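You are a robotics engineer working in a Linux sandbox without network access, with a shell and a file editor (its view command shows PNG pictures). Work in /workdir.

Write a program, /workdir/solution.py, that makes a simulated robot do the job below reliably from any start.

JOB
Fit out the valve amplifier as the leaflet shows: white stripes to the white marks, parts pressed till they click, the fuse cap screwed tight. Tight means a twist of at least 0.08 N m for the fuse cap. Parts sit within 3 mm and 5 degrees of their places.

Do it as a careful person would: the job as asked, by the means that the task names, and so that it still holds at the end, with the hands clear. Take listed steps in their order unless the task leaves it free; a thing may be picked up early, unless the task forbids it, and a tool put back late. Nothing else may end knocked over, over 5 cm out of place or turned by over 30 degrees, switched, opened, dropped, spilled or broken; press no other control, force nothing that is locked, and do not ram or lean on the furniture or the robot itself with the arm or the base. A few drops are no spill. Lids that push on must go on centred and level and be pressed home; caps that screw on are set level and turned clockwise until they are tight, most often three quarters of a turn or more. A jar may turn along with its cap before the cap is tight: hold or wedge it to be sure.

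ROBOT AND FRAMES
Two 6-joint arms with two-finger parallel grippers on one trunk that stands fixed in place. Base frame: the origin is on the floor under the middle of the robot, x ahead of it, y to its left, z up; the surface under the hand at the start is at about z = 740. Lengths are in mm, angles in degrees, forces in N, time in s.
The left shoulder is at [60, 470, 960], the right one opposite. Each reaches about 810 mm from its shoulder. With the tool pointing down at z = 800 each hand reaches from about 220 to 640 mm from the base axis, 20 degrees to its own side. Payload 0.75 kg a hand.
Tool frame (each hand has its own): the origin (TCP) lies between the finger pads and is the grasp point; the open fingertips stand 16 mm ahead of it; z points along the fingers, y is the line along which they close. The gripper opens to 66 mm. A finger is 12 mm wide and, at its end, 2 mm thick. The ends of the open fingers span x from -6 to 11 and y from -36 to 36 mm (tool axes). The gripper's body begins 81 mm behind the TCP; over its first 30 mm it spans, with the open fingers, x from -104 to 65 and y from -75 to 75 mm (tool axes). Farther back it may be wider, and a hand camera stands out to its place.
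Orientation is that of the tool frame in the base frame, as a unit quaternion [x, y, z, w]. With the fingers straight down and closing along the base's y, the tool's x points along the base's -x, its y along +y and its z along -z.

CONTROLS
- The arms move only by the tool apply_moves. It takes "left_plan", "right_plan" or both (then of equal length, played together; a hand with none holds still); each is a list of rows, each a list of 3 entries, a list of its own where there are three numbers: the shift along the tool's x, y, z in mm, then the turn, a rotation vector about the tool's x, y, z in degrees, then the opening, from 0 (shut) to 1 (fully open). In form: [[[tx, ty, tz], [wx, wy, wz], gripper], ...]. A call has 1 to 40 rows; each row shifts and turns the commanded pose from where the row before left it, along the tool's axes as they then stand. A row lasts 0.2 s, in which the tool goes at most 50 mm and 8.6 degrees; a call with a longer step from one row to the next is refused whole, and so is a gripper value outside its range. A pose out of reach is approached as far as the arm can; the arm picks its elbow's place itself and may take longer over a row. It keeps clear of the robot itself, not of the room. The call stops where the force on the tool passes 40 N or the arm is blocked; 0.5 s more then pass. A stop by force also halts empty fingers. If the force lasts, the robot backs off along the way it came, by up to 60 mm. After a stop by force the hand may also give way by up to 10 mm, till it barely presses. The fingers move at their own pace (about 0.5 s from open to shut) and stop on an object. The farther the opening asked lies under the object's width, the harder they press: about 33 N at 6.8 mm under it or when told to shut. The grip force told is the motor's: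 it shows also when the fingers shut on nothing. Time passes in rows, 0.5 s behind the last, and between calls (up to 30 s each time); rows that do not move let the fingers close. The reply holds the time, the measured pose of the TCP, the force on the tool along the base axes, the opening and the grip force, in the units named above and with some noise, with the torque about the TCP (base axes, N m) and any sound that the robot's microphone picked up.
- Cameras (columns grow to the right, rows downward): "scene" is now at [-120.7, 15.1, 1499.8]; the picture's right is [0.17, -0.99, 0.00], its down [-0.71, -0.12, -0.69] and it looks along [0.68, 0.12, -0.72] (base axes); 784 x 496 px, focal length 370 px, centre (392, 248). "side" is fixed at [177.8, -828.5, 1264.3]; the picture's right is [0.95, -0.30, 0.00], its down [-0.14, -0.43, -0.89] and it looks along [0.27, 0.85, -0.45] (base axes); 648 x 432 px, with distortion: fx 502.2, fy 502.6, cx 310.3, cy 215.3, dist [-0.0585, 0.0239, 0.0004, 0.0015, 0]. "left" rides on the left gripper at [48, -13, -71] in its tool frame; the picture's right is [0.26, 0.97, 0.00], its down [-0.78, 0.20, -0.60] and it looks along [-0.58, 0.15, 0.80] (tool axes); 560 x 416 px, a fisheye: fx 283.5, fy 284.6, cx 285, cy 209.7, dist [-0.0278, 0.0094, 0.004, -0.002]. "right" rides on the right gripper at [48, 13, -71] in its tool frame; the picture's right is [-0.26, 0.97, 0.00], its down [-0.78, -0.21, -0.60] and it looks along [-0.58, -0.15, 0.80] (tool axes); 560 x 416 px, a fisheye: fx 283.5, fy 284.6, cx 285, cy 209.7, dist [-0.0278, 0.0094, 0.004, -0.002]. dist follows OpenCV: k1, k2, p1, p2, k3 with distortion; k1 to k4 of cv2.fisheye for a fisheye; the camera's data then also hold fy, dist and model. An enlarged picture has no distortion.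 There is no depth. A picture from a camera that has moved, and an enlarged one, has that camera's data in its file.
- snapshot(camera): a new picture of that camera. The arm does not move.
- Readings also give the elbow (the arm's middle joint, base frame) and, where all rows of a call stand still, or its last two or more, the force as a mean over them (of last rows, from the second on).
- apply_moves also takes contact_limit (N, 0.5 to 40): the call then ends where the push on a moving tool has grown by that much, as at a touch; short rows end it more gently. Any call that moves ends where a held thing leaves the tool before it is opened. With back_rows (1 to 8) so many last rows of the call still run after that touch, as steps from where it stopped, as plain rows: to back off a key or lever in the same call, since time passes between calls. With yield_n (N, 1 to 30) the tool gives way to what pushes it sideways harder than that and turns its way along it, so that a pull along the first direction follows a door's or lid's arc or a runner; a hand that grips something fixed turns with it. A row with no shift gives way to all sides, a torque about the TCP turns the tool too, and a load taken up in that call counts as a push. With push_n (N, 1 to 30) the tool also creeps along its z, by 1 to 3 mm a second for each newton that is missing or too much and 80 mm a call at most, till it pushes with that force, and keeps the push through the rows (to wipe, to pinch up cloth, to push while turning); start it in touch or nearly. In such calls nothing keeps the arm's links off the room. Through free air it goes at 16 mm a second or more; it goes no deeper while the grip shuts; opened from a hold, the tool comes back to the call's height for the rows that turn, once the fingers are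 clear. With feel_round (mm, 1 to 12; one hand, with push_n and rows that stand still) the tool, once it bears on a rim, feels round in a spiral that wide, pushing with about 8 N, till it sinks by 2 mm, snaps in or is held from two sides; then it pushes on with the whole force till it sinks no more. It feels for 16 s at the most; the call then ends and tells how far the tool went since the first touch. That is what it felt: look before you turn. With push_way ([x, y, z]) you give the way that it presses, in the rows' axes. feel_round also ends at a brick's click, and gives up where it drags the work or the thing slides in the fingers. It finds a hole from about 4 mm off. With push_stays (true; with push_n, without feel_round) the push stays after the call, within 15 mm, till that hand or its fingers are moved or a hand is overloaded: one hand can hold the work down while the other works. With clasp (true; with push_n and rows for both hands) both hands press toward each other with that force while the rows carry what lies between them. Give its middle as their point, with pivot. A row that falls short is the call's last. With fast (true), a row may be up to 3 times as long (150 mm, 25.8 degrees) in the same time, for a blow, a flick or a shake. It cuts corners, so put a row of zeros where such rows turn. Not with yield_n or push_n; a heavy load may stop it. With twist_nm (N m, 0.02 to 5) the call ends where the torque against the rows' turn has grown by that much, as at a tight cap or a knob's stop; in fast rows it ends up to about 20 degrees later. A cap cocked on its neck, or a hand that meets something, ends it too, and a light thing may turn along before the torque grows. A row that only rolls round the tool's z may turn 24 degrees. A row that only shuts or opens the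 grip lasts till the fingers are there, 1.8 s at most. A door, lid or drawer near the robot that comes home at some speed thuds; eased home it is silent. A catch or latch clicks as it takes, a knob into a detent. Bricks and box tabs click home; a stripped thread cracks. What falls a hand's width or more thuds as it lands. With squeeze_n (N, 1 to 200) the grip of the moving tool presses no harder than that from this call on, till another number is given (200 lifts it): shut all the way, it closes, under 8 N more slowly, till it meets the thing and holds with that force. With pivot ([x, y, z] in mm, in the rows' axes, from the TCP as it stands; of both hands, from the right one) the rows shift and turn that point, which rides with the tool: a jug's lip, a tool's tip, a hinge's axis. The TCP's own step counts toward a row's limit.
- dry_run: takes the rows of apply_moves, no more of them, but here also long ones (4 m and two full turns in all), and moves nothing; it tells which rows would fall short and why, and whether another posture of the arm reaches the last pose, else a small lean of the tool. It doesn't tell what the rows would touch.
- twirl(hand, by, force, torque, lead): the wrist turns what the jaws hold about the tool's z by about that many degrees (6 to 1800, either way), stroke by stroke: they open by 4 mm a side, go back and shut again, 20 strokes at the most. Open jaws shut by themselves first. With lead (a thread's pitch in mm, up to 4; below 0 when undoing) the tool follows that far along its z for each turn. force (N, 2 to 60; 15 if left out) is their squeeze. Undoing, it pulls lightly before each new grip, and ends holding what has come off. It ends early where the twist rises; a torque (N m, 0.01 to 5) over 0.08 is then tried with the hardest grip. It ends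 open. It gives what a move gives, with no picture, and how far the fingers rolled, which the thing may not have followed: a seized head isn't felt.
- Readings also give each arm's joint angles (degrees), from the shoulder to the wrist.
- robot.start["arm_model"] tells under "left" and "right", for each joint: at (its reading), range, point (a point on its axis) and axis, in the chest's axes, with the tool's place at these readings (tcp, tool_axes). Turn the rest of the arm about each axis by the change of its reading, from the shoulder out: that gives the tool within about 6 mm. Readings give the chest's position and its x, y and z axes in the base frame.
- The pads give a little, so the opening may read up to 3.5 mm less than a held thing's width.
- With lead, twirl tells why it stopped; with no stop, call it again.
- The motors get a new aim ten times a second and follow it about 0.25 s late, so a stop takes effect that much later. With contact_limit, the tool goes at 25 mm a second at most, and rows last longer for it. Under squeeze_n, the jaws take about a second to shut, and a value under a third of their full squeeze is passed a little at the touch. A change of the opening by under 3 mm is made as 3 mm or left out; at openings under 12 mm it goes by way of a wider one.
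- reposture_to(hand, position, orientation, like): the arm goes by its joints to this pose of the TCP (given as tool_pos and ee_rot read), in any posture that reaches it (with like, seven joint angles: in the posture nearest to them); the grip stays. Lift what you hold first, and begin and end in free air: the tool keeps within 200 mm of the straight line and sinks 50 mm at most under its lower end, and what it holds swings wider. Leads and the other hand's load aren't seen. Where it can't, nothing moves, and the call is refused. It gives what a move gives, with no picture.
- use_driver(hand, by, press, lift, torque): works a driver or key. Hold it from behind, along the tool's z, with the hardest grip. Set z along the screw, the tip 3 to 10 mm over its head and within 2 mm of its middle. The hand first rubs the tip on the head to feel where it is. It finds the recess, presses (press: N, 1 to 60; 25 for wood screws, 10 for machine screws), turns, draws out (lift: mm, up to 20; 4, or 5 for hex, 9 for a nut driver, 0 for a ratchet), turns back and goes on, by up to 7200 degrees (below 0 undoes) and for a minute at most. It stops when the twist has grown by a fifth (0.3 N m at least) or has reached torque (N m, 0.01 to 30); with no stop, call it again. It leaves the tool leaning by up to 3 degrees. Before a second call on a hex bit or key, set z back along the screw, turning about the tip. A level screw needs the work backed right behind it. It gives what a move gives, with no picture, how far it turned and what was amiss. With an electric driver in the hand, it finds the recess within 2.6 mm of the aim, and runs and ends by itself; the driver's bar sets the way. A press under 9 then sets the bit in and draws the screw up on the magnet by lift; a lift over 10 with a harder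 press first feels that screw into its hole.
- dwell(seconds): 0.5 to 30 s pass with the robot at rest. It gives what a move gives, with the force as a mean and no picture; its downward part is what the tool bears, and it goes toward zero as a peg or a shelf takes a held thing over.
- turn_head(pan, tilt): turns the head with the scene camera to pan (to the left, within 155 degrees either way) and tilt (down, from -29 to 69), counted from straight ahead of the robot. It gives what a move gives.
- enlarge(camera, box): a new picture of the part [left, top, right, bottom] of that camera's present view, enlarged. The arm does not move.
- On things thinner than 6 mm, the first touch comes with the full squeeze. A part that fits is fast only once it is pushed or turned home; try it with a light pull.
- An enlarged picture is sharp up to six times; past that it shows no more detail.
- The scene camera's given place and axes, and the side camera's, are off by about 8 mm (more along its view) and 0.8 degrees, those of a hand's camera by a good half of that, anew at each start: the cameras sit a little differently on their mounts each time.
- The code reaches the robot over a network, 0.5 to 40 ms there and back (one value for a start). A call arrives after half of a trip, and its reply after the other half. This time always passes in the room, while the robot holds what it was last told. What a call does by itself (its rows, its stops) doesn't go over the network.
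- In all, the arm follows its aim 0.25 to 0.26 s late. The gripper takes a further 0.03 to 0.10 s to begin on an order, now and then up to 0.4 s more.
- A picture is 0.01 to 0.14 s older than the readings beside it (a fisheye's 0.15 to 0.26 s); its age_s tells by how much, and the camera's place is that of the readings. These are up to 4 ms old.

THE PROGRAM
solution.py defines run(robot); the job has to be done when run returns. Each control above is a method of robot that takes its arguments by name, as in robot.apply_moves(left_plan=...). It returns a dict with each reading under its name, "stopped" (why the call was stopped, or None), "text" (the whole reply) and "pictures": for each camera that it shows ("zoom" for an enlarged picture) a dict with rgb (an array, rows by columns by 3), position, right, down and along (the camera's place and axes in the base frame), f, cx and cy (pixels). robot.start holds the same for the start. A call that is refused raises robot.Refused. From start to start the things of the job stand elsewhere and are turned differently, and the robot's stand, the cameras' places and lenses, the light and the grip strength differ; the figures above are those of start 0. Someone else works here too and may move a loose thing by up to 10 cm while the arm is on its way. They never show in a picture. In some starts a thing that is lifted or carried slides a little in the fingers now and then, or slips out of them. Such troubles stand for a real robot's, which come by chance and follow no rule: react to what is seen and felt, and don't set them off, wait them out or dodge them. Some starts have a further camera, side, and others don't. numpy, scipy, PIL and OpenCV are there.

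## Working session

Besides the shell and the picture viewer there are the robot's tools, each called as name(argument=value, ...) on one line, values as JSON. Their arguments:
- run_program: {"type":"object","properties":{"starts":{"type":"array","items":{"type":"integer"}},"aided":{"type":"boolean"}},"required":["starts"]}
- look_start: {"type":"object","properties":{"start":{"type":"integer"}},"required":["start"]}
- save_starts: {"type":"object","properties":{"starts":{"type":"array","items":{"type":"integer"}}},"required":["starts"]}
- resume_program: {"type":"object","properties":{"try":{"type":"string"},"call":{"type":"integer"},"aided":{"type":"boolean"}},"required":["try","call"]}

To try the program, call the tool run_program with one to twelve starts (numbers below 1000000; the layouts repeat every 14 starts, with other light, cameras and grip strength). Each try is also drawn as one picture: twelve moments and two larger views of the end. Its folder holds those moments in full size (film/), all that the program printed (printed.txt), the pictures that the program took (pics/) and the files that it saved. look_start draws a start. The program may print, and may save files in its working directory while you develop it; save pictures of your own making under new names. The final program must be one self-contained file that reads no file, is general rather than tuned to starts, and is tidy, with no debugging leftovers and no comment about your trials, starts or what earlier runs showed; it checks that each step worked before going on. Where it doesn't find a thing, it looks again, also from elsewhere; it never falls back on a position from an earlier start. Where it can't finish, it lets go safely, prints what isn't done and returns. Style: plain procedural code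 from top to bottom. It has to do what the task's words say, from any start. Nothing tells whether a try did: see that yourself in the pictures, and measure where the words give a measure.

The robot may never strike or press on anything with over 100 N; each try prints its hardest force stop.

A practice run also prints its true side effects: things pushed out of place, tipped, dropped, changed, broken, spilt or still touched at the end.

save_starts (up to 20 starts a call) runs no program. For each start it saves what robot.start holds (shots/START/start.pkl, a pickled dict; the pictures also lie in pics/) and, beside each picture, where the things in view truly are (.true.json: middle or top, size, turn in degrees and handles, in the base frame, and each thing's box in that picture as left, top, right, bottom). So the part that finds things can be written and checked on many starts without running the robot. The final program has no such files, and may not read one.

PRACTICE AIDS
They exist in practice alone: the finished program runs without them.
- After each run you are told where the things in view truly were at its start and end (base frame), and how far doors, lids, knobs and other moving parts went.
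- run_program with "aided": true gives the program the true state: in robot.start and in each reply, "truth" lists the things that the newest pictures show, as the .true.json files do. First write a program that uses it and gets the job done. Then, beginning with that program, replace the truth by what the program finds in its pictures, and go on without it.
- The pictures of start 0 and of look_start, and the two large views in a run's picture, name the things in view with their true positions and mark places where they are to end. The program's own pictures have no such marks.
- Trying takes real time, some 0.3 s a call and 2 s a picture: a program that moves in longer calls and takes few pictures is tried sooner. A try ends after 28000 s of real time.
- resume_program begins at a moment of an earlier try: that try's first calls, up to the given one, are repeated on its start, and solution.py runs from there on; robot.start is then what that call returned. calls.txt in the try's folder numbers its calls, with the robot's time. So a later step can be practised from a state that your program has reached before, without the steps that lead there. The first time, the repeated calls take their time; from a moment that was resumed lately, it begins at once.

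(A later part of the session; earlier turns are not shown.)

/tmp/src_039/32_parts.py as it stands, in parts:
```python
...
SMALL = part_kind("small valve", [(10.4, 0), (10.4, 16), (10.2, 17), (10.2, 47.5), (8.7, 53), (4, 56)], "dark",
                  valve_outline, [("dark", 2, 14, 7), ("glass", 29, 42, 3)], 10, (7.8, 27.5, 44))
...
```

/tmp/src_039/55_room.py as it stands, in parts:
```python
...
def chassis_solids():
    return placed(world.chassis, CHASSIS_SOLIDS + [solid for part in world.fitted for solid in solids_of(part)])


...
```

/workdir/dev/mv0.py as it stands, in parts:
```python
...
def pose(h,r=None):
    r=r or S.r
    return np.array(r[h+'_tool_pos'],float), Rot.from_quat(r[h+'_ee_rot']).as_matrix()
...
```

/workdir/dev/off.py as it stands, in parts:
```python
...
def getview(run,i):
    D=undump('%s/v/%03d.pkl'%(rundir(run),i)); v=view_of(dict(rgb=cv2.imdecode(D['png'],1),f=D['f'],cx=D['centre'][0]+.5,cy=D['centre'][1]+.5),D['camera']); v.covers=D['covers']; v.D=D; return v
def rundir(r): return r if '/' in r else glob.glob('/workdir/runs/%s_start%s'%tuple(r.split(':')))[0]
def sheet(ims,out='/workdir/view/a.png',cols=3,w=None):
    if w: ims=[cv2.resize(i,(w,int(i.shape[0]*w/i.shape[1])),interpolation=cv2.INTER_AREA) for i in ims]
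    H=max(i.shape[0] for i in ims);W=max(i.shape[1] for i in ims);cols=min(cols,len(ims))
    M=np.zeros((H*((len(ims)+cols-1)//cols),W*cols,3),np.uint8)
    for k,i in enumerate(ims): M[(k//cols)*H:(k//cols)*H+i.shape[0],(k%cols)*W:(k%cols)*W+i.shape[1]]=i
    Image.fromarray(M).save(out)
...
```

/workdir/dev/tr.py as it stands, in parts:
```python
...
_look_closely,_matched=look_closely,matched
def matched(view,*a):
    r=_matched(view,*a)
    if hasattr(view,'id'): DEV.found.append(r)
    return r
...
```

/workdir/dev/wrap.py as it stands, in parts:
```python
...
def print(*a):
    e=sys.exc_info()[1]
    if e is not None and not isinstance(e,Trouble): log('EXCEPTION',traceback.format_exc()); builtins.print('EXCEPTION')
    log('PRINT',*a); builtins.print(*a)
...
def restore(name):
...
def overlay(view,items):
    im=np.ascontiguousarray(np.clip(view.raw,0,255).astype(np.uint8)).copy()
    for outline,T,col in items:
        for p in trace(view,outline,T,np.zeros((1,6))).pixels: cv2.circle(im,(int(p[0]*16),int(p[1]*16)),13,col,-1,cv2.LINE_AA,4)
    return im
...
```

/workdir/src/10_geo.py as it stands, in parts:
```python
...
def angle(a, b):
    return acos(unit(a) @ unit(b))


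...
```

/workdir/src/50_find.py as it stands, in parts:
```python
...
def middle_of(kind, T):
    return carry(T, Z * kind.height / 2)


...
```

```bash
cd /workdir; export OMP_NUM_THREADS=1 OPENBLAS_NUM_THREADS=1; sed -n '/^def fit(/,/^def [a-z_]*(/p' src/20_fit.py; cat > /tmp/a.py <<'E'
exec(open('/workdir/dev/off.py').read())
ims=[]
for run,i,ck in (('043:265',45,117),('043:237',53,155),('043:251',66,214)):
    restore(rundir(run)+'/ck%04d.pkl'%ck); v=getview(run,i)
    p=[p for p in v.D['loose'] if p.kind is SMALL and p.pose[0,3]>712][0]
    v.covers+=chassis_solids()
    out=[]
    for rise in (3,1.5,0.7):
        m=_matched(v,SMALL,'lying',p.pose,5,6,rise) if '_matched' in globals() else matched(v,SMALL,'lying',p.pose,5,6,rise)
        out.append(m); print(run,rise,middle_of(SMALL,p.pose),middle_of(SMALL,m.pose),round(m.edges,2),'tilt',round(angle(m.pose[:3,2],Z),1))
    ims.append(overlay(v,[(SMALL.outline,out[0].pose,(255,255,0)),(SMALL.outline,out[2].pose,(0,255,255))]))
sheet(ims,w=520)
E
python /tmp/a.py
```

```text
def fit(views, outline, T, twists, tries=3, sharp=1.2):
    """The pose near T, within the twists' range, at which the outline best matches the pictures."""
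    starts = [(np.zeros(len(twists)), 3)]
    if tries:
        starts += [g for g in rough_guesses(views, outline, T, twists, tries) if isinstance(g, tuple)]
    results = [settle(views, outline, T, twists, amounts, max(cell, 3), sharp) for amounts, cell in starts]
    return max(results, key=lambda r: r.support * (1 - 0.006 * r.amounts @ r.amounts))

043:265 3 [729.6 289.8 748.8] [735.8 284.8 741.9] 0.6 tilt 88.1
043:265 1.5 [729.6 289.8 748.8] [734.4 286.  744.2] 0.48 tilt 88.9
043:265 0.7 [729.6 289.8 748.8] [730.5 288.6 748.4] 0.47 tilt 91.3
043:237 3 [736.8 289.8 748.4] [732.1 290.8 745.7] 0.68 tilt 90.4
043:237 1.5 [736.8 289.8 748.4] [731.8 290.5 746.3] 0.67 tilt 90.1
043:237 0.7 [736.8 289.8 748.4] [731.2 289.7 747.4] 0.63 tilt 91.5
043:251 3 [729.7 289.4 749.3] [731.5 289.8 749.1] 0.74 tilt 91.6
043:251 1.5 [729.7 289.4 749.3] [731.5 289.8 749.1] 0.74 tilt 91.6
043:251 0.7 [729.7 289.4 749.3] [731.4 289.8 749.2] 0.74 tilt 91.6
```

View /workdir/view/a.png

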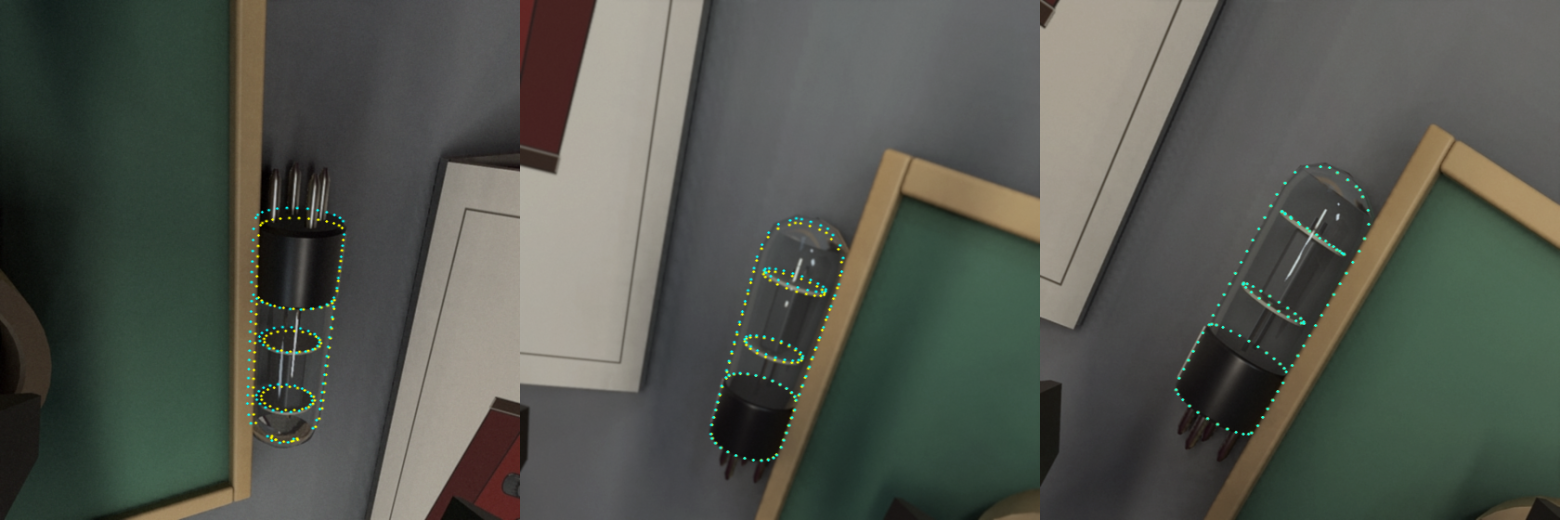

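```bash
cd /workdir; ls; wc -l src/*.py; cat dev/build.sh; cat dev/far.py; cat /tmp/a.py
```

```text
__pycache__
dev
pics
runs
shots
solution.py
src
start0
view
   187 src/10_geo.py
    78 src/15_arm.py
   228 src/20_fit.py
    61 src/30_models.py
   137 src/32_parts.py
    33 src/35_hand.py
   150 src/40_move.py
   100 src/45_look.py
   308 src/50_find.py
   128 src/55_room.py
   270 src/60_plan.py
   156 src/65_start.py
    99 src/70_slide.py
   415 src/75_pick.py
   243 src/80_fit.py
   103 src/90_run.py
  2696 total
#!/bin/bash
cd /workdir; cat src/*.py dev/wrap.py "$@" > solution.py; python -m py_compile solution.py && wc -l solution.py
# scenario: draw the chassis up, fit the cover, fetch the far parts
def truths(name):
    tr=state.robot.snapshot(camera='scene').get('truth'); tr=tr if isinstance(tr,list) else tr['things']
    return [(np.round(t['centre']).tolist(),round(t['yaw']),round(t['tilt'])) for t in tr if t['name'].endswith(name)]
def fetch(kind,x):
    far=[p for p in world.loose if p.kind is kind and middle_of(kind,p.pose)[0]>x]
    if not far: return log('NOTHING FAR')
    far=[max(far,key=lambda p:norm(middle_of(kind,p.pose)[:2]-SHOULDER['left'][:2]))]; m=middle_of(kind,far[0].pose)
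    make_room(far,picks_across)
    far=[min([p for p in world.loose if p.kind is kind],key=lambda p:norm(middle_of(kind,p.pose)-m))]
    checkpoint('far'); log('FAR',kind.name,middle_of(kind,far[0].pose),truths(kind.name))
    o=pick_up(far,picks_across); log('SLOPE',90-acos(abs((o.part.pose@o.hold)[2,1])),'cost',o.cost); lies_as_it_did(o.hand); set_down(o.hand)
def limited(step,*arguments):
    for attempt in range(4):
        try:
            if attempt: clear_hands(keep=True); check_chassis(); survey()
            return step(*arguments)
        except Exception as trouble: print(f"Trouble: {trouble}.")
    log('FAILED')
@session
def run(robot):
    begin(robot); get_bearings(); persist(draw_up,24)
    limited(fit_part,JOBS[0])
    for kind in (SMALL,BROWN,SCREEN,LARGE):
        for p in list(world.loose):
            if p.kind is kind and norm(middle_of(kind,p.pose)[:2]-SHOULDER['left'][:2])>640: limited(fetch,kind,640)
    clear_hands()
exec(open('/workdir/dev/off.py').read())
ims=[]
for run,i,ck in (('043:265',45,117),('043:237',53,155),('043:251',66,214)):
    restore(rundir(run)+'/ck%04d.pkl'%ck); v=getview(run,i)
    p=[p for p in v.D['loose'] if p.kind is SMALL and p.pose[0,3]>712][0]
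    v.covers+=chassis_solids()
    out=[]
    for rise in (3,1.5,0.7):
        m=_matched(v,SMALL,'lying',p.pose,5,6,rise) if '_matched' in globals() else matched(v,SMALL,'lying',p.pose,5,6,rise)
        out.append(m); print(run,rise,middle_of(SMALL,p.pose),middle_of(SMALL,m.pose),round(m.edges,2),'tilt',round(angle(m.pose[:3,2],Z),1))
    ims.append(overlay(v,[(SMALL.outline,out[0].pose,(255,255,0)),(SMALL.outline,out[2].pose,(0,255,255))]))
sheet(ims,w=520)
```

```bash
cd /workdir; cat src/75_pick.py
```

```text
# ---------------------------------------------------------------------------------------------
# Picking parts up, looking them over, passing them on and setting them down
# ---------------------------------------------------------------------------------------------
TURNS = np.arange(0, 360, 0.5)
CLEAR = 0.18
OTHER_WAY = {"lying": "lying", "standing": "inverted", "inverted": "standing"}


def part_view(camera, kind, T, border):
    return look(camera, ball(middle_of(kind, T), np.hypot(kind.radius, kind.height / 2) + border))


def stripe_signs(view, kind, T):
    """For each turn of a valve at T about its axis, how clearly the view shows its stripe there, or NaN where it
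    doesn't show that side. The stripe is an even, pale bar; a gleam on the base fades towards its edges."""
    out, side = (np.column_stack([sin(TURNS + a), -cos(TURNS + a), 0 * TURNS]) for a in (0, 90))
    (radius, _), (_, neck), *_ = kind.profile
    middles = np.array([(radius + 0.3) * out + z * Z for z in np.linspace(0.2, 0.8, 9) * neck])
    facing = (unit((carry(inv(T), view.camera[:3, 3]) - middles[4]) * [1, 1, 0]) * out).sum(1) > 0.5
    points = carry(T, middles + np.linspace(-3.1, 3.1, 7)[:, None, None, None] * side)
    light = np.log(sample(view.rgb, project(view, points)).min(-1) + 15)
    fading = np.ptp(light[2:5], axis=0) + np.maximum(light[[1, 5]] - light[[0, 6]], 0).mean(0)
    steps = light[2:5].min(0) - light[[1, 5]].mean(0) - fading
    covered = hidden(points[::3].reshape(-1, 3), view.camera[:3, 3], view.covers, 0.5).reshape(3, 9, -1).any(0)
    clarity = np.sort(np.where(covered | ~inside(view, project(view, points[3])), -9, steps), 0)[-3]
    return np.where(facing & (clarity > -9), np.maximum(clarity, 0), np.nan)


def pin_signs(view, kind, T):
    """For each turn of a valve at T about its axis, how clearly the view shows the gleam of its pins there."""
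    holes, step = (SMALL_PINS, 0.3) if kind is SMALL else (LARGE_PINS, 0.345)
    pins = np.array([(x, y, -z * kind.pins) for x, y in holes for z in (0.2, 0.35, 0.5, 0.65)])
    across = np.outer(np.arange(-6, 7) * step, unit(np.cross(Z, carry(inv(T), view.camera[:3, 3]))))
    points = carry(np.array([rz(turn) for turn in TURNS]), pins)[:, :, None] + across
    light = np.log(sample(view.rgb, project(view, carry(T, points))).mean(-1) + 15)
    ridge = light[..., 4:9] - np.maximum(light[..., :5], light[..., 8:])
    return np.clip(ridge.reshape(len(TURNS), 4, 4, 5).mean(2), -0.3, 0.6).mean(1).max(1)


def stripe_turn(signs):
    """The turn at which some views show the stripe, and in how many of them; if in none, where they saw least."""
    seen, signs = np.isfinite(signs), np.nan_to_num(signs)
    near = maximum_filter1d(signs, 21, mode="wrap")
    if near.max() < CLEAR:
        return TURNS[gaussian_filter1d(seen.any(0) + 0.01 * seen.sum(0), 20, mode="wrap").argmin()], 0
    best = np.argmax((near * (near >= CLEAR)).sum(0) + 0.01 * signs.sum(0))
    weights = np.maximum(signs - 0.5 * near, 0).sum(0)[(np.arange(-20, 21) + best) % len(TURNS)]
    return TURNS[best] + np.linspace(-10, 10, 41) @ weights / weights.sum(), (near[:, best] >= CLEAR).sum()


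def fuse_in_stand(view, T):
    """The fuse as it fits the view in its stand near T, which shows better than the fuse does."""
    _, _, outer, inner, height = FUSE_STAND[0]
    edges = stand_edges(0, 0, outer, inner, height, 1.5)
    T = fit([view], lambda eye: edges, T, freedom(T, (6, 6, 1.5), (0, 0, 0)), 5).pose
    view.covers += placed(T, [drum(inner, 0, height - 2)])
    fuse = matched(view, FUSE, "standing", T, 0, 0.4, 0.3)
    fuse.score += 0.45 * (fuse.edges > 0.25)
    return fuse


def close_matches(view, part):
    """The part as it fits a close view about where it was: as it lay, the other way round and, if a knob, turned."""
    kind, T = part.kind, part.pose
    if kind is FUSE and part.stance == "standing" and near_stand(FUSE, T):
        return [fuse_in_stand(view, shift(*T[:2, 3], MAT))]
    rise, found = 7 if on_deck(kind, T) else 3, []
    for stance, T in ((part.stance, T), (OTHER_WAY[part.stance], flipped(kind, T))):
        if stance in sum(STANCES[kind], []):
            found.append(matched(view, kind, stance, T, 5, 6, rise))
            turns = range(10, 360, 10) if kind in KNOBS and stance == "standing" else ()
            found += [matched(view, kind, stance, pose @ rz(turn), 0, 1, 1) for pose in [found[-1].pose] for turn in turns]
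    return found


def cap_is_reversed(view, T):
    """Whether the end of the cap that the view shows belies the pose T: its foot is hollow, its top evenly lit."""
    eye = carry(inv(T), view.camera[:3, 3])
    end = CAP.height * (eye[2] > CAP.height / 2)
    rim, middle = (np.log(sample(view.rgb, project(view, carry(T, ring_points(r, end, 24))))[:, :2].mean(-1) + 10)
                   for r in (11.2, 7.5))
    hollow = np.percentile(np.abs(rim - middle), 60) > 0.12 + 0.25 * abs(unit(eye - end * Z)[2])
    return hollow == (end > 0)


def look_closely(hand, part):
    """Measure a loose part's pose with the hand's camera. If it doesn't show clearly where it was, look round
    there, then also from higher up. Tell whether it was in place."""
    kind, middle = part.kind, middle_of(part.kind, part.pose)
    others = [other for other in world.loose if other is not part]
    close = part_view(hand, kind, part.pose, 30)
    close.covers += chassis_solids() + bodies(others)
    found = close_matches(close, part)
    for higher in (False, True):
        if any(map(is_clear, found)):
            break
        view = look_down(hand, middle, 160, 240) if higher else look(hand, ball(middle, 120))
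        plan = view and plan_view([view], middle[:2] - 160, middle[:2] + 160, others)
        for other in likeliest(candidates(plan, kind, sum(STANCES[kind], []), 6), [kind], others) if plan else ():
            other.score *= 0.85
            found.append(other)
    best = max(found, key=lambda guess: guess.edges * guess.score)
    if best.score < 0.25:
        world.loose.remove(part)
        world.refuted.append(part)
        raise Trouble(f"the {kind.name} is not where it was")
    swing = angle(best.pose[:3, 2], part.pose[:3, 2])
    in_place = norm(middle_of(kind, best.pose) - middle) < 12 and min(swing, 180 - swing) < 20
    part.stance, part.pose, world.measured = best.stance, best.pose, [part] * bool(is_clear(best))
    if kind is CAP and in_place and cap_is_reversed(close, part.pose):
        part.stance, part.pose = OTHER_WAY[part.stance], flipped(kind, part.pose)
    return in_place


def load_seen(hand, views):
    """The load's pose in the hand as some views show it, and the score of that. A knob may have turned in the hand."""
    load, T = arms[hand].load, tool(hand)
    twists = freedom(T @ shift(*PAD), (3, 0.5, 3), (0.8, 5, 0.8))
    found = fit(views, load.kind.outline, T @ load.pose, twists, 4)
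    if load.kind in KNOBS and found.support > 16:
        twists = np.vstack([twists, freedom(found.pose, (0, 0, 0), (0, 0, 4))])
        turns = {turn: fit(views, load.kind.outline, found.pose @ rz(turn), twists, 0) for turn in range(-72, 73, 6)}
        found = turns[max(turns, key=lambda turn: turns[turn].support * turns[turn].score * (1 - abs(turn) / 400))]
    return inv(T) @ found.pose, found.score


def differs(kind, A, B, slide, swing):
    return norm(middle_of(kind, A) - middle_of(kind, B)) > slide or angle(A[:3, 2], B[:3, 2]) > swing


def lies_as_it_did(hand):
    """Measure the load anew with its hand's camera; tell whether that shows it much as before."""
    check_hold(hand)
    load = arms[hand].load
    view = part_view(hand, load.kind, tool(hand) @ load.pose, 12)
    pose, score = load_seen(hand, [view])
    same = score > load.score - 0.15 and not differs(load.kind, pose, load.pose, 6, 8)
    load.pose, load.score, load.view = pose if score > 0.25 else load.pose, score, view
    return same


def between_pads(kind, pose):
    """A part's pose in the hand, brought into line with the pads; the cover yields by a few degrees only."""
    middle = pose[:3, 3] + pose[:3, 2] * ((PAD - pose[:3, 3]) @ pose[:3, 2])
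    if kind is COVER:
        square = np.cross(pose[:3, 0], Y * np.sign(pose[1, 0]))
        square *= sin(4) / max(norm(square), sin(4))
    else:
        square = np.cross(pose[:3, 2], pose[:3, 2] * [1, 0, 1])
    return shift(*middle * [1, 0, 1]) @ turned(np.degrees(square)) @ shift(*-middle) @ pose


def close_on(hand, kind, T, width, lift=0):
    """Shut the fingers on the part at T, gently till it is lifted by so much; it is then the hand's load."""
    grip(hand, 0, 6)
    pose = between_pads(kind, inv(tool(hand)) @ T)
    if lift:
        straight(hand, shift(z=lift) @ tool(hand), 3)
    if not max(width - 6, 1) < grip(hand, 0) < width + (5.5 if kind is COVER else 2.5):
        return False
    arms[hand].load = Record(kind=kind, pose=pose, width=arms[hand].width, tries=0, score=0)
    return True


def approach(hand, T):
    """A posture from which the hand's camera sees the place of a grasp at T."""
    for back, up in ((65, 0), (45, 25), (25, 40), (40, 0), (25, 0)):
        q = posture(hand, shift(z=up) @ T @ shift(z=-back), 2)
        if np.abs(q - posture(hand, T, 0)).max() < 60:
            return q
    raise Trouble("a place is out of reach")


def pick_up(parts, choose):
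    """Pick up the part that is easiest to get; choose(hand, part) tells the ways of doing so."""
    option = best_pick(parts, choose)
    if not option:
        world.refuted += parts
        raise Trouble(f"there is no grasp on the {parts[0].kind.name}")
    hand, part = option.hand, option.part
    park(OTHER[hand])
    for _ in range(4):
        arms[hand].opening = OPENING
        travel(hand, approach(hand, part.pose @ option.hold), 2)
        in_place = look_closely(hand, part)
        option = best_pick([part], lambda taker, _: choose(hand, part) if taker == hand else [])
        if not option:
            raise Trouble(f"there is no grasp on the {part.kind.name}")
        goal = part.pose @ option.hold
        step = inv(tool(hand)) @ goal
        if in_place and np.abs(posture(hand, goal) - joints(hand)).max() < 45 and norm(turn_of(step)) < 25 and norm(step[:3, 3]) < 95:
            break
    else:
        travel(hand, approach(hand, goal))
    arms[hand].opening = option.opening
    straight(hand, goal @ shift(z=-24))
    straight(hand, goal, 5)
    settle_at(hand, goal, PAD, 1, 3)
    scooped = part.stance == "lying" and abs(goal[2, 1]) > sin(15)
    if scooped:     # the lower finger has to stay down as it shuts
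        straight(hand, shift(z=-5) @ goal, 2)
    world.loose.remove(part)
    map_room()
    held = close_on(hand, part.kind, part.pose, option.width, 10 * scooped)
    if not held or part.kind is FUSE:
        world.refuted.append(part)
    if not held:
        grip(hand, option.opening)
        straight(hand, goal @ shift(z=-24))
        raise Trouble(f"the grasp on the {part.kind.name} missed")
    straight(hand, shift(z=30) @ goal, 6)
    check_hold(hand)
    return option


def check_hold(hand):
    if arms[hand].width < arms[hand].load.width - 6 or arms[hand].width < 1:
        name, arms[hand].load = arms[hand].load.kind.name, None
        raise Trouble(f"the {name} slipped out of the hand")


def show(hand, point, facing):
    """Hold a point of the load up with a direction of it (both in the tool's frame) towards the scene camera;
    tell the view and the load's pose in it, if the arm can do that."""
    eye, arm = state.head[:3, 3], arms[hand]
    places = [(x, -SIDE[hand] * y, z) for x in (260, 360) for y in (90, 220) for z in (1000, 1100)]
    poses = np.array([along(place, eye - place, Z) @ rz(spin) for place in np.array(places) for spin in range(0, 360, 15)])
    poses = poses @ inv(along(point, facing, np.roll(facing, 1) + 0.1))
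    q = posture(hand, poses)
    cost = strain(q) + np.nan_to_num(np.abs(q - joints(hand)).max(1)) / 40 + norm(poses[:, :3, 3] - eye, axis=1) / 150
    other = arm_solids(OTHER[hand], joints(OTHER[hand]), OPENING)
    for i in np.argsort(cost)[:min(40, np.isfinite(cost).sum())]:
        points = arm_points(hand, q[i], arm.width, arm.load)
        if (clearance(points[None])[0] >= 20 and gap(points, other) > 40 and points[:-len(FOREARM_POINTS), 0].min() > 80
                and not hidden(ball(carry(poses[i], point), 20), eye, forearm_solids(hand, q[i]) + other).any()):
            travel(hand, q[i], 2)
            T = tool(hand) @ arm.load.pose
            view = part_view("scene", arm.load.kind, T, 18)
            found = fit([view], arm.load.kind.outline, T, freedom(frame(carry(T, Z * 20)), (3, 3, 3), (1.5, 1.5, 1.5)), 4)
            return Record(view=view, pose=found.pose, score=found.score)
    return None


def show_side(hand, side):
    load = arms[hand].load
    return show(hand, carry(load.pose, 10 * Z), load.pose[:3, :3] @ (sin(side), -cos(side), -0.2))


def find_stripe(hand, sides, needed, shown=(), signs=()):
    """Show the scene camera sides of the held valve till so many views show its stripe; if none does, go by its pins."""
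    load, sides, shown = arms[hand].load, list(sides), list(shown)
    signs = [np.full(len(TURNS), np.nan), *signs, *(stripe_signs(s.view, load.kind, s.pose) for s in shown)]
    turn, views = stripe_turn(signs)
    while sides and views < needed:
        side = min(sides, key=lambda side: abs(wrap(side - turn)))
        sides.remove(side)
        new = (not views or abs(wrap(side - turn)) < 70) and show_side(hand, side)
        if new:
            shown.append(new)
            signs.append(stripe_signs(new.view, load.kind, new.pose))
            turn, views = stripe_turn(signs)
    if not views and shown:
        turn = TURNS[sum(pin_signs(s.view, load.kind, s.pose) for s in shown).argmax()]
    load.pose = load.pose @ rz(turn)


def find_load(hand):
    """Find the load anew with the scene camera: it may have swung between the pads or lie the other way round."""
    load, pad = arms[hand].load, tool(hand) @ shift(*PAD)
    view = look("scene", ball(pad[:3, 3], load.kind.height))
    guesses = [pad @ ry(swing) @ shift(*-PAD) @ load.pose for swing in range(0, 360, 12)]
    found = [fit([view], load.kind.outline, T, freedom(pad, (6, 3, 6), (1.5, 5, 1.5)), 3)
             for T in guesses + [tool(hand) @ flipped(load.kind, load.pose)]]
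    best = max(found, key=lambda f: f.support * (1 - 0.25 / max(f.score, 0.01)))
    load.pose = between_pads(load.kind, inv(tool(hand)) @ best.pose)


def end_is_closed(view, T):
    """Whether the upper end of the screen at T is evenly lit, as the inside of a tube is not."""
    points = carry(T, np.vstack([ring_points(r, SCREEN.height, 24) for r in (3, 6, 9, 12, 14)]))
    light = np.log(sample(view.rgb, project(view, points)).mean(-1) + 10)
    return np.ptp(np.percentile(light, (5, 95))) < 0.3


def find_closed_end(hand, ahead):
    """Show the scene camera either end of the held screen, from the side that is ahead of the fingers."""
    load = arms[hand].load
    for slant in (0.7, 0.7, 0.3, 0.3):
        shown = show(hand, carry(load.pose, Z * SCREEN.height), unit(load.pose[:3, 2] + slant * ahead))
        if not shown or not end_is_closed(shown.view, shown.pose):
            load.pose = flipped(SCREEN, load.pose)
        if shown:
            return
    raise Trouble("the screen can't be shown to the camera")


def look_over(hand):
    """Find out just how a long part lies in the hand that picked it up."""
    load = arms[hand].load
    for _ in range(2):
        lies_as_it_did(hand)
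        signs = [stripe_signs(load.view, load.kind, tool(hand) @ load.pose)] if load.kind.pins else []
        ahead = unit(Z - load.pose[:3, 2] * load.pose[2, 2])
        sides = list(heading(ahead @ load.pose[:3, :3]) + np.array([45, 135, 0, 180, 90]))
        shown = None
        while sides and not shown:
            shown = show_side(hand, sides.pop(0))
        if not shown or shown.score > 0.47:
            break
        find_load(hand)
    if load.kind.pins:
        find_stripe(hand, sides, 1, [shown] * bool(shown), signs)
    if load.kind is SCREEN:
        find_closed_end(hand, ahead)


def hand_over(giver, plan):
    """Pass the load, which is at the meeting place, to the other hand."""
    taker, load = OTHER[giver], arms[giver].load
    T = tool(giver) @ load.pose
    arms[taker].opening = plan.opening
    travel(taker, posture(taker, T @ shift(z=55) @ plan.hold, 0), 2)
    check_hold(giver)
    T = tool(giver) @ load.pose
    found = fit([part_view(taker, load.kind, T, 15)], load.kind.outline, T,
                freedom(T @ shift(z=load.kind.height / 2), (3, 3, 2), (1.5, 1.5, 0)), 4)
    T = found.pose if found.score > 0.25 else T
    straight(taker, T @ plan.hold, 6)
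    settle_at(taker, T @ plan.hold, PAD, 1, 3)
    try:
        taken = close_on(taker, load.kind, T, plan.width)
    except Trouble:         # the call ends where the taker's fingers pull the part out of the giver's
        taken = close_on(taker, load.kind, T, plan.width)
    if not taken:
        grip(taker, plan.opening)
        straight(taker, T @ shift(z=55) @ plan.hold)
        raise Trouble(f"the {load.kind.name} was not taken over")
    arms[giver].load = None
    grip(giver, load.width + 14)
    straight(giver, tool(giver) @ shift(z=-60), 12, 0)
    park(giver)


def pass_on(giver, job):
    """Pass the load into a grasp with which the other hand can fit it; tell whether there was a way."""
    for _ in range(3):
        if job.kind in LONG:
            look_over(giver)
        plan = plan_handover(giver, job)
        if not plan:
            return False
        travel(giver, posture(giver, plan.pose), 2)
        if lies_as_it_did(giver):
            break
    hand_over(giver, plan)
    return True


def set_down(hand, job=None, keep_off=()):
    """Set the load down clear of some solids, and if for a job, where it is easy to take for that."""
    load = arms[hand].load
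    tilt = angle(load.pose[:3, 2], -Z)
    stance = "lying" if load.kind in LONG + [FUSE] or 60 < tilt < 135 else "standing" if tilt < 90 else "inverted"
    rest = best_rest(hand, stance, job, keep_off)
    goal = rest @ inv(load.pose)
    travel(hand, posture(hand, shift(z=25) @ goal, 0))
    straight(hand, shift(z=3) @ goal, 6)
    straight(hand, shift(z=-1.2) @ goal, 2)
    arms[hand].load = None
    world.loose.append(Record(kind=load.kind, stance=stance, pose=rest, edges=0, score=1))
    grip(hand, load.width + 13)
    withdraw(hand)
    map_room()
    if stance == "lying" and rest[2, 2] > 0.1:
        survey()


def roll_aside(part, way):
    """Push a lying part sideways with shut fingertips."""
    hand = min(HANDS, key=lambda hand: best_push(hand, part, way)[1])
    park(OTHER[hand])
    arms[hand].opening = OPENING
    travel(hand, approach(hand, best_push(hand, part, way)[0]), 2)
    in_place = look_closely(hand, part)
    start, cost = best_push(hand, part, way)
    if in_place and cost < 30:
        grip(hand, 0, 8)
        travel(hand, posture(hand, shift(z=25) @ start, 0))
        straight(hand, start, 5)
        settle_at(hand, start, TIP, 1, 3)
        world.measured = []
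        straight(hand, shift(*way + 3 * unit(way)) @ start, 1.5)
        withdraw(hand)
        survey()


def make_room(parts, choose):
    """If it is hard to pick up any of the parts, move a neighbour away, or roll one of them clear."""
    option = best_pick(parts, choose)
    cost = option.cost if option else 45
    distance = lambda other: min(norm(other.pose[:3, 3] - part.pose[:3, 3]) for part in parts)
    for other in sorted(world.loose, key=distance) if cost > 12 else ():
        if other.kind not in (FUSE, parts[0].kind) and distance(other) < 220:
            freed = best_pick(parts, choose, other)
            if freed and freed.cost < cost - 5 and best_pick([other], picks_to_move):
                hand = pick_up([other], picks_to_move).hand
                return set_down(hand, keep_off=[drum(170, TABLE, DECK, freed.part.pose[:2, 3])])
    for part, distance in itertools.product(parts, (12, -12, 24, -24)) if cost > 20 else ():
        way = distance * unit(np.cross(Z, part.pose[:3, 2]))
        rolled = Record(**{**vars(part), "pose": shift(*way) @ part.pose})
        freed = part.stance == "lying" and best_pick([rolled], choose, part)
        if freed and freed.cost < cost - 6 and min(best_push(hand, part, way)[1] for hand in HANDS) < 20:
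            return roll_aside(part, way)
```

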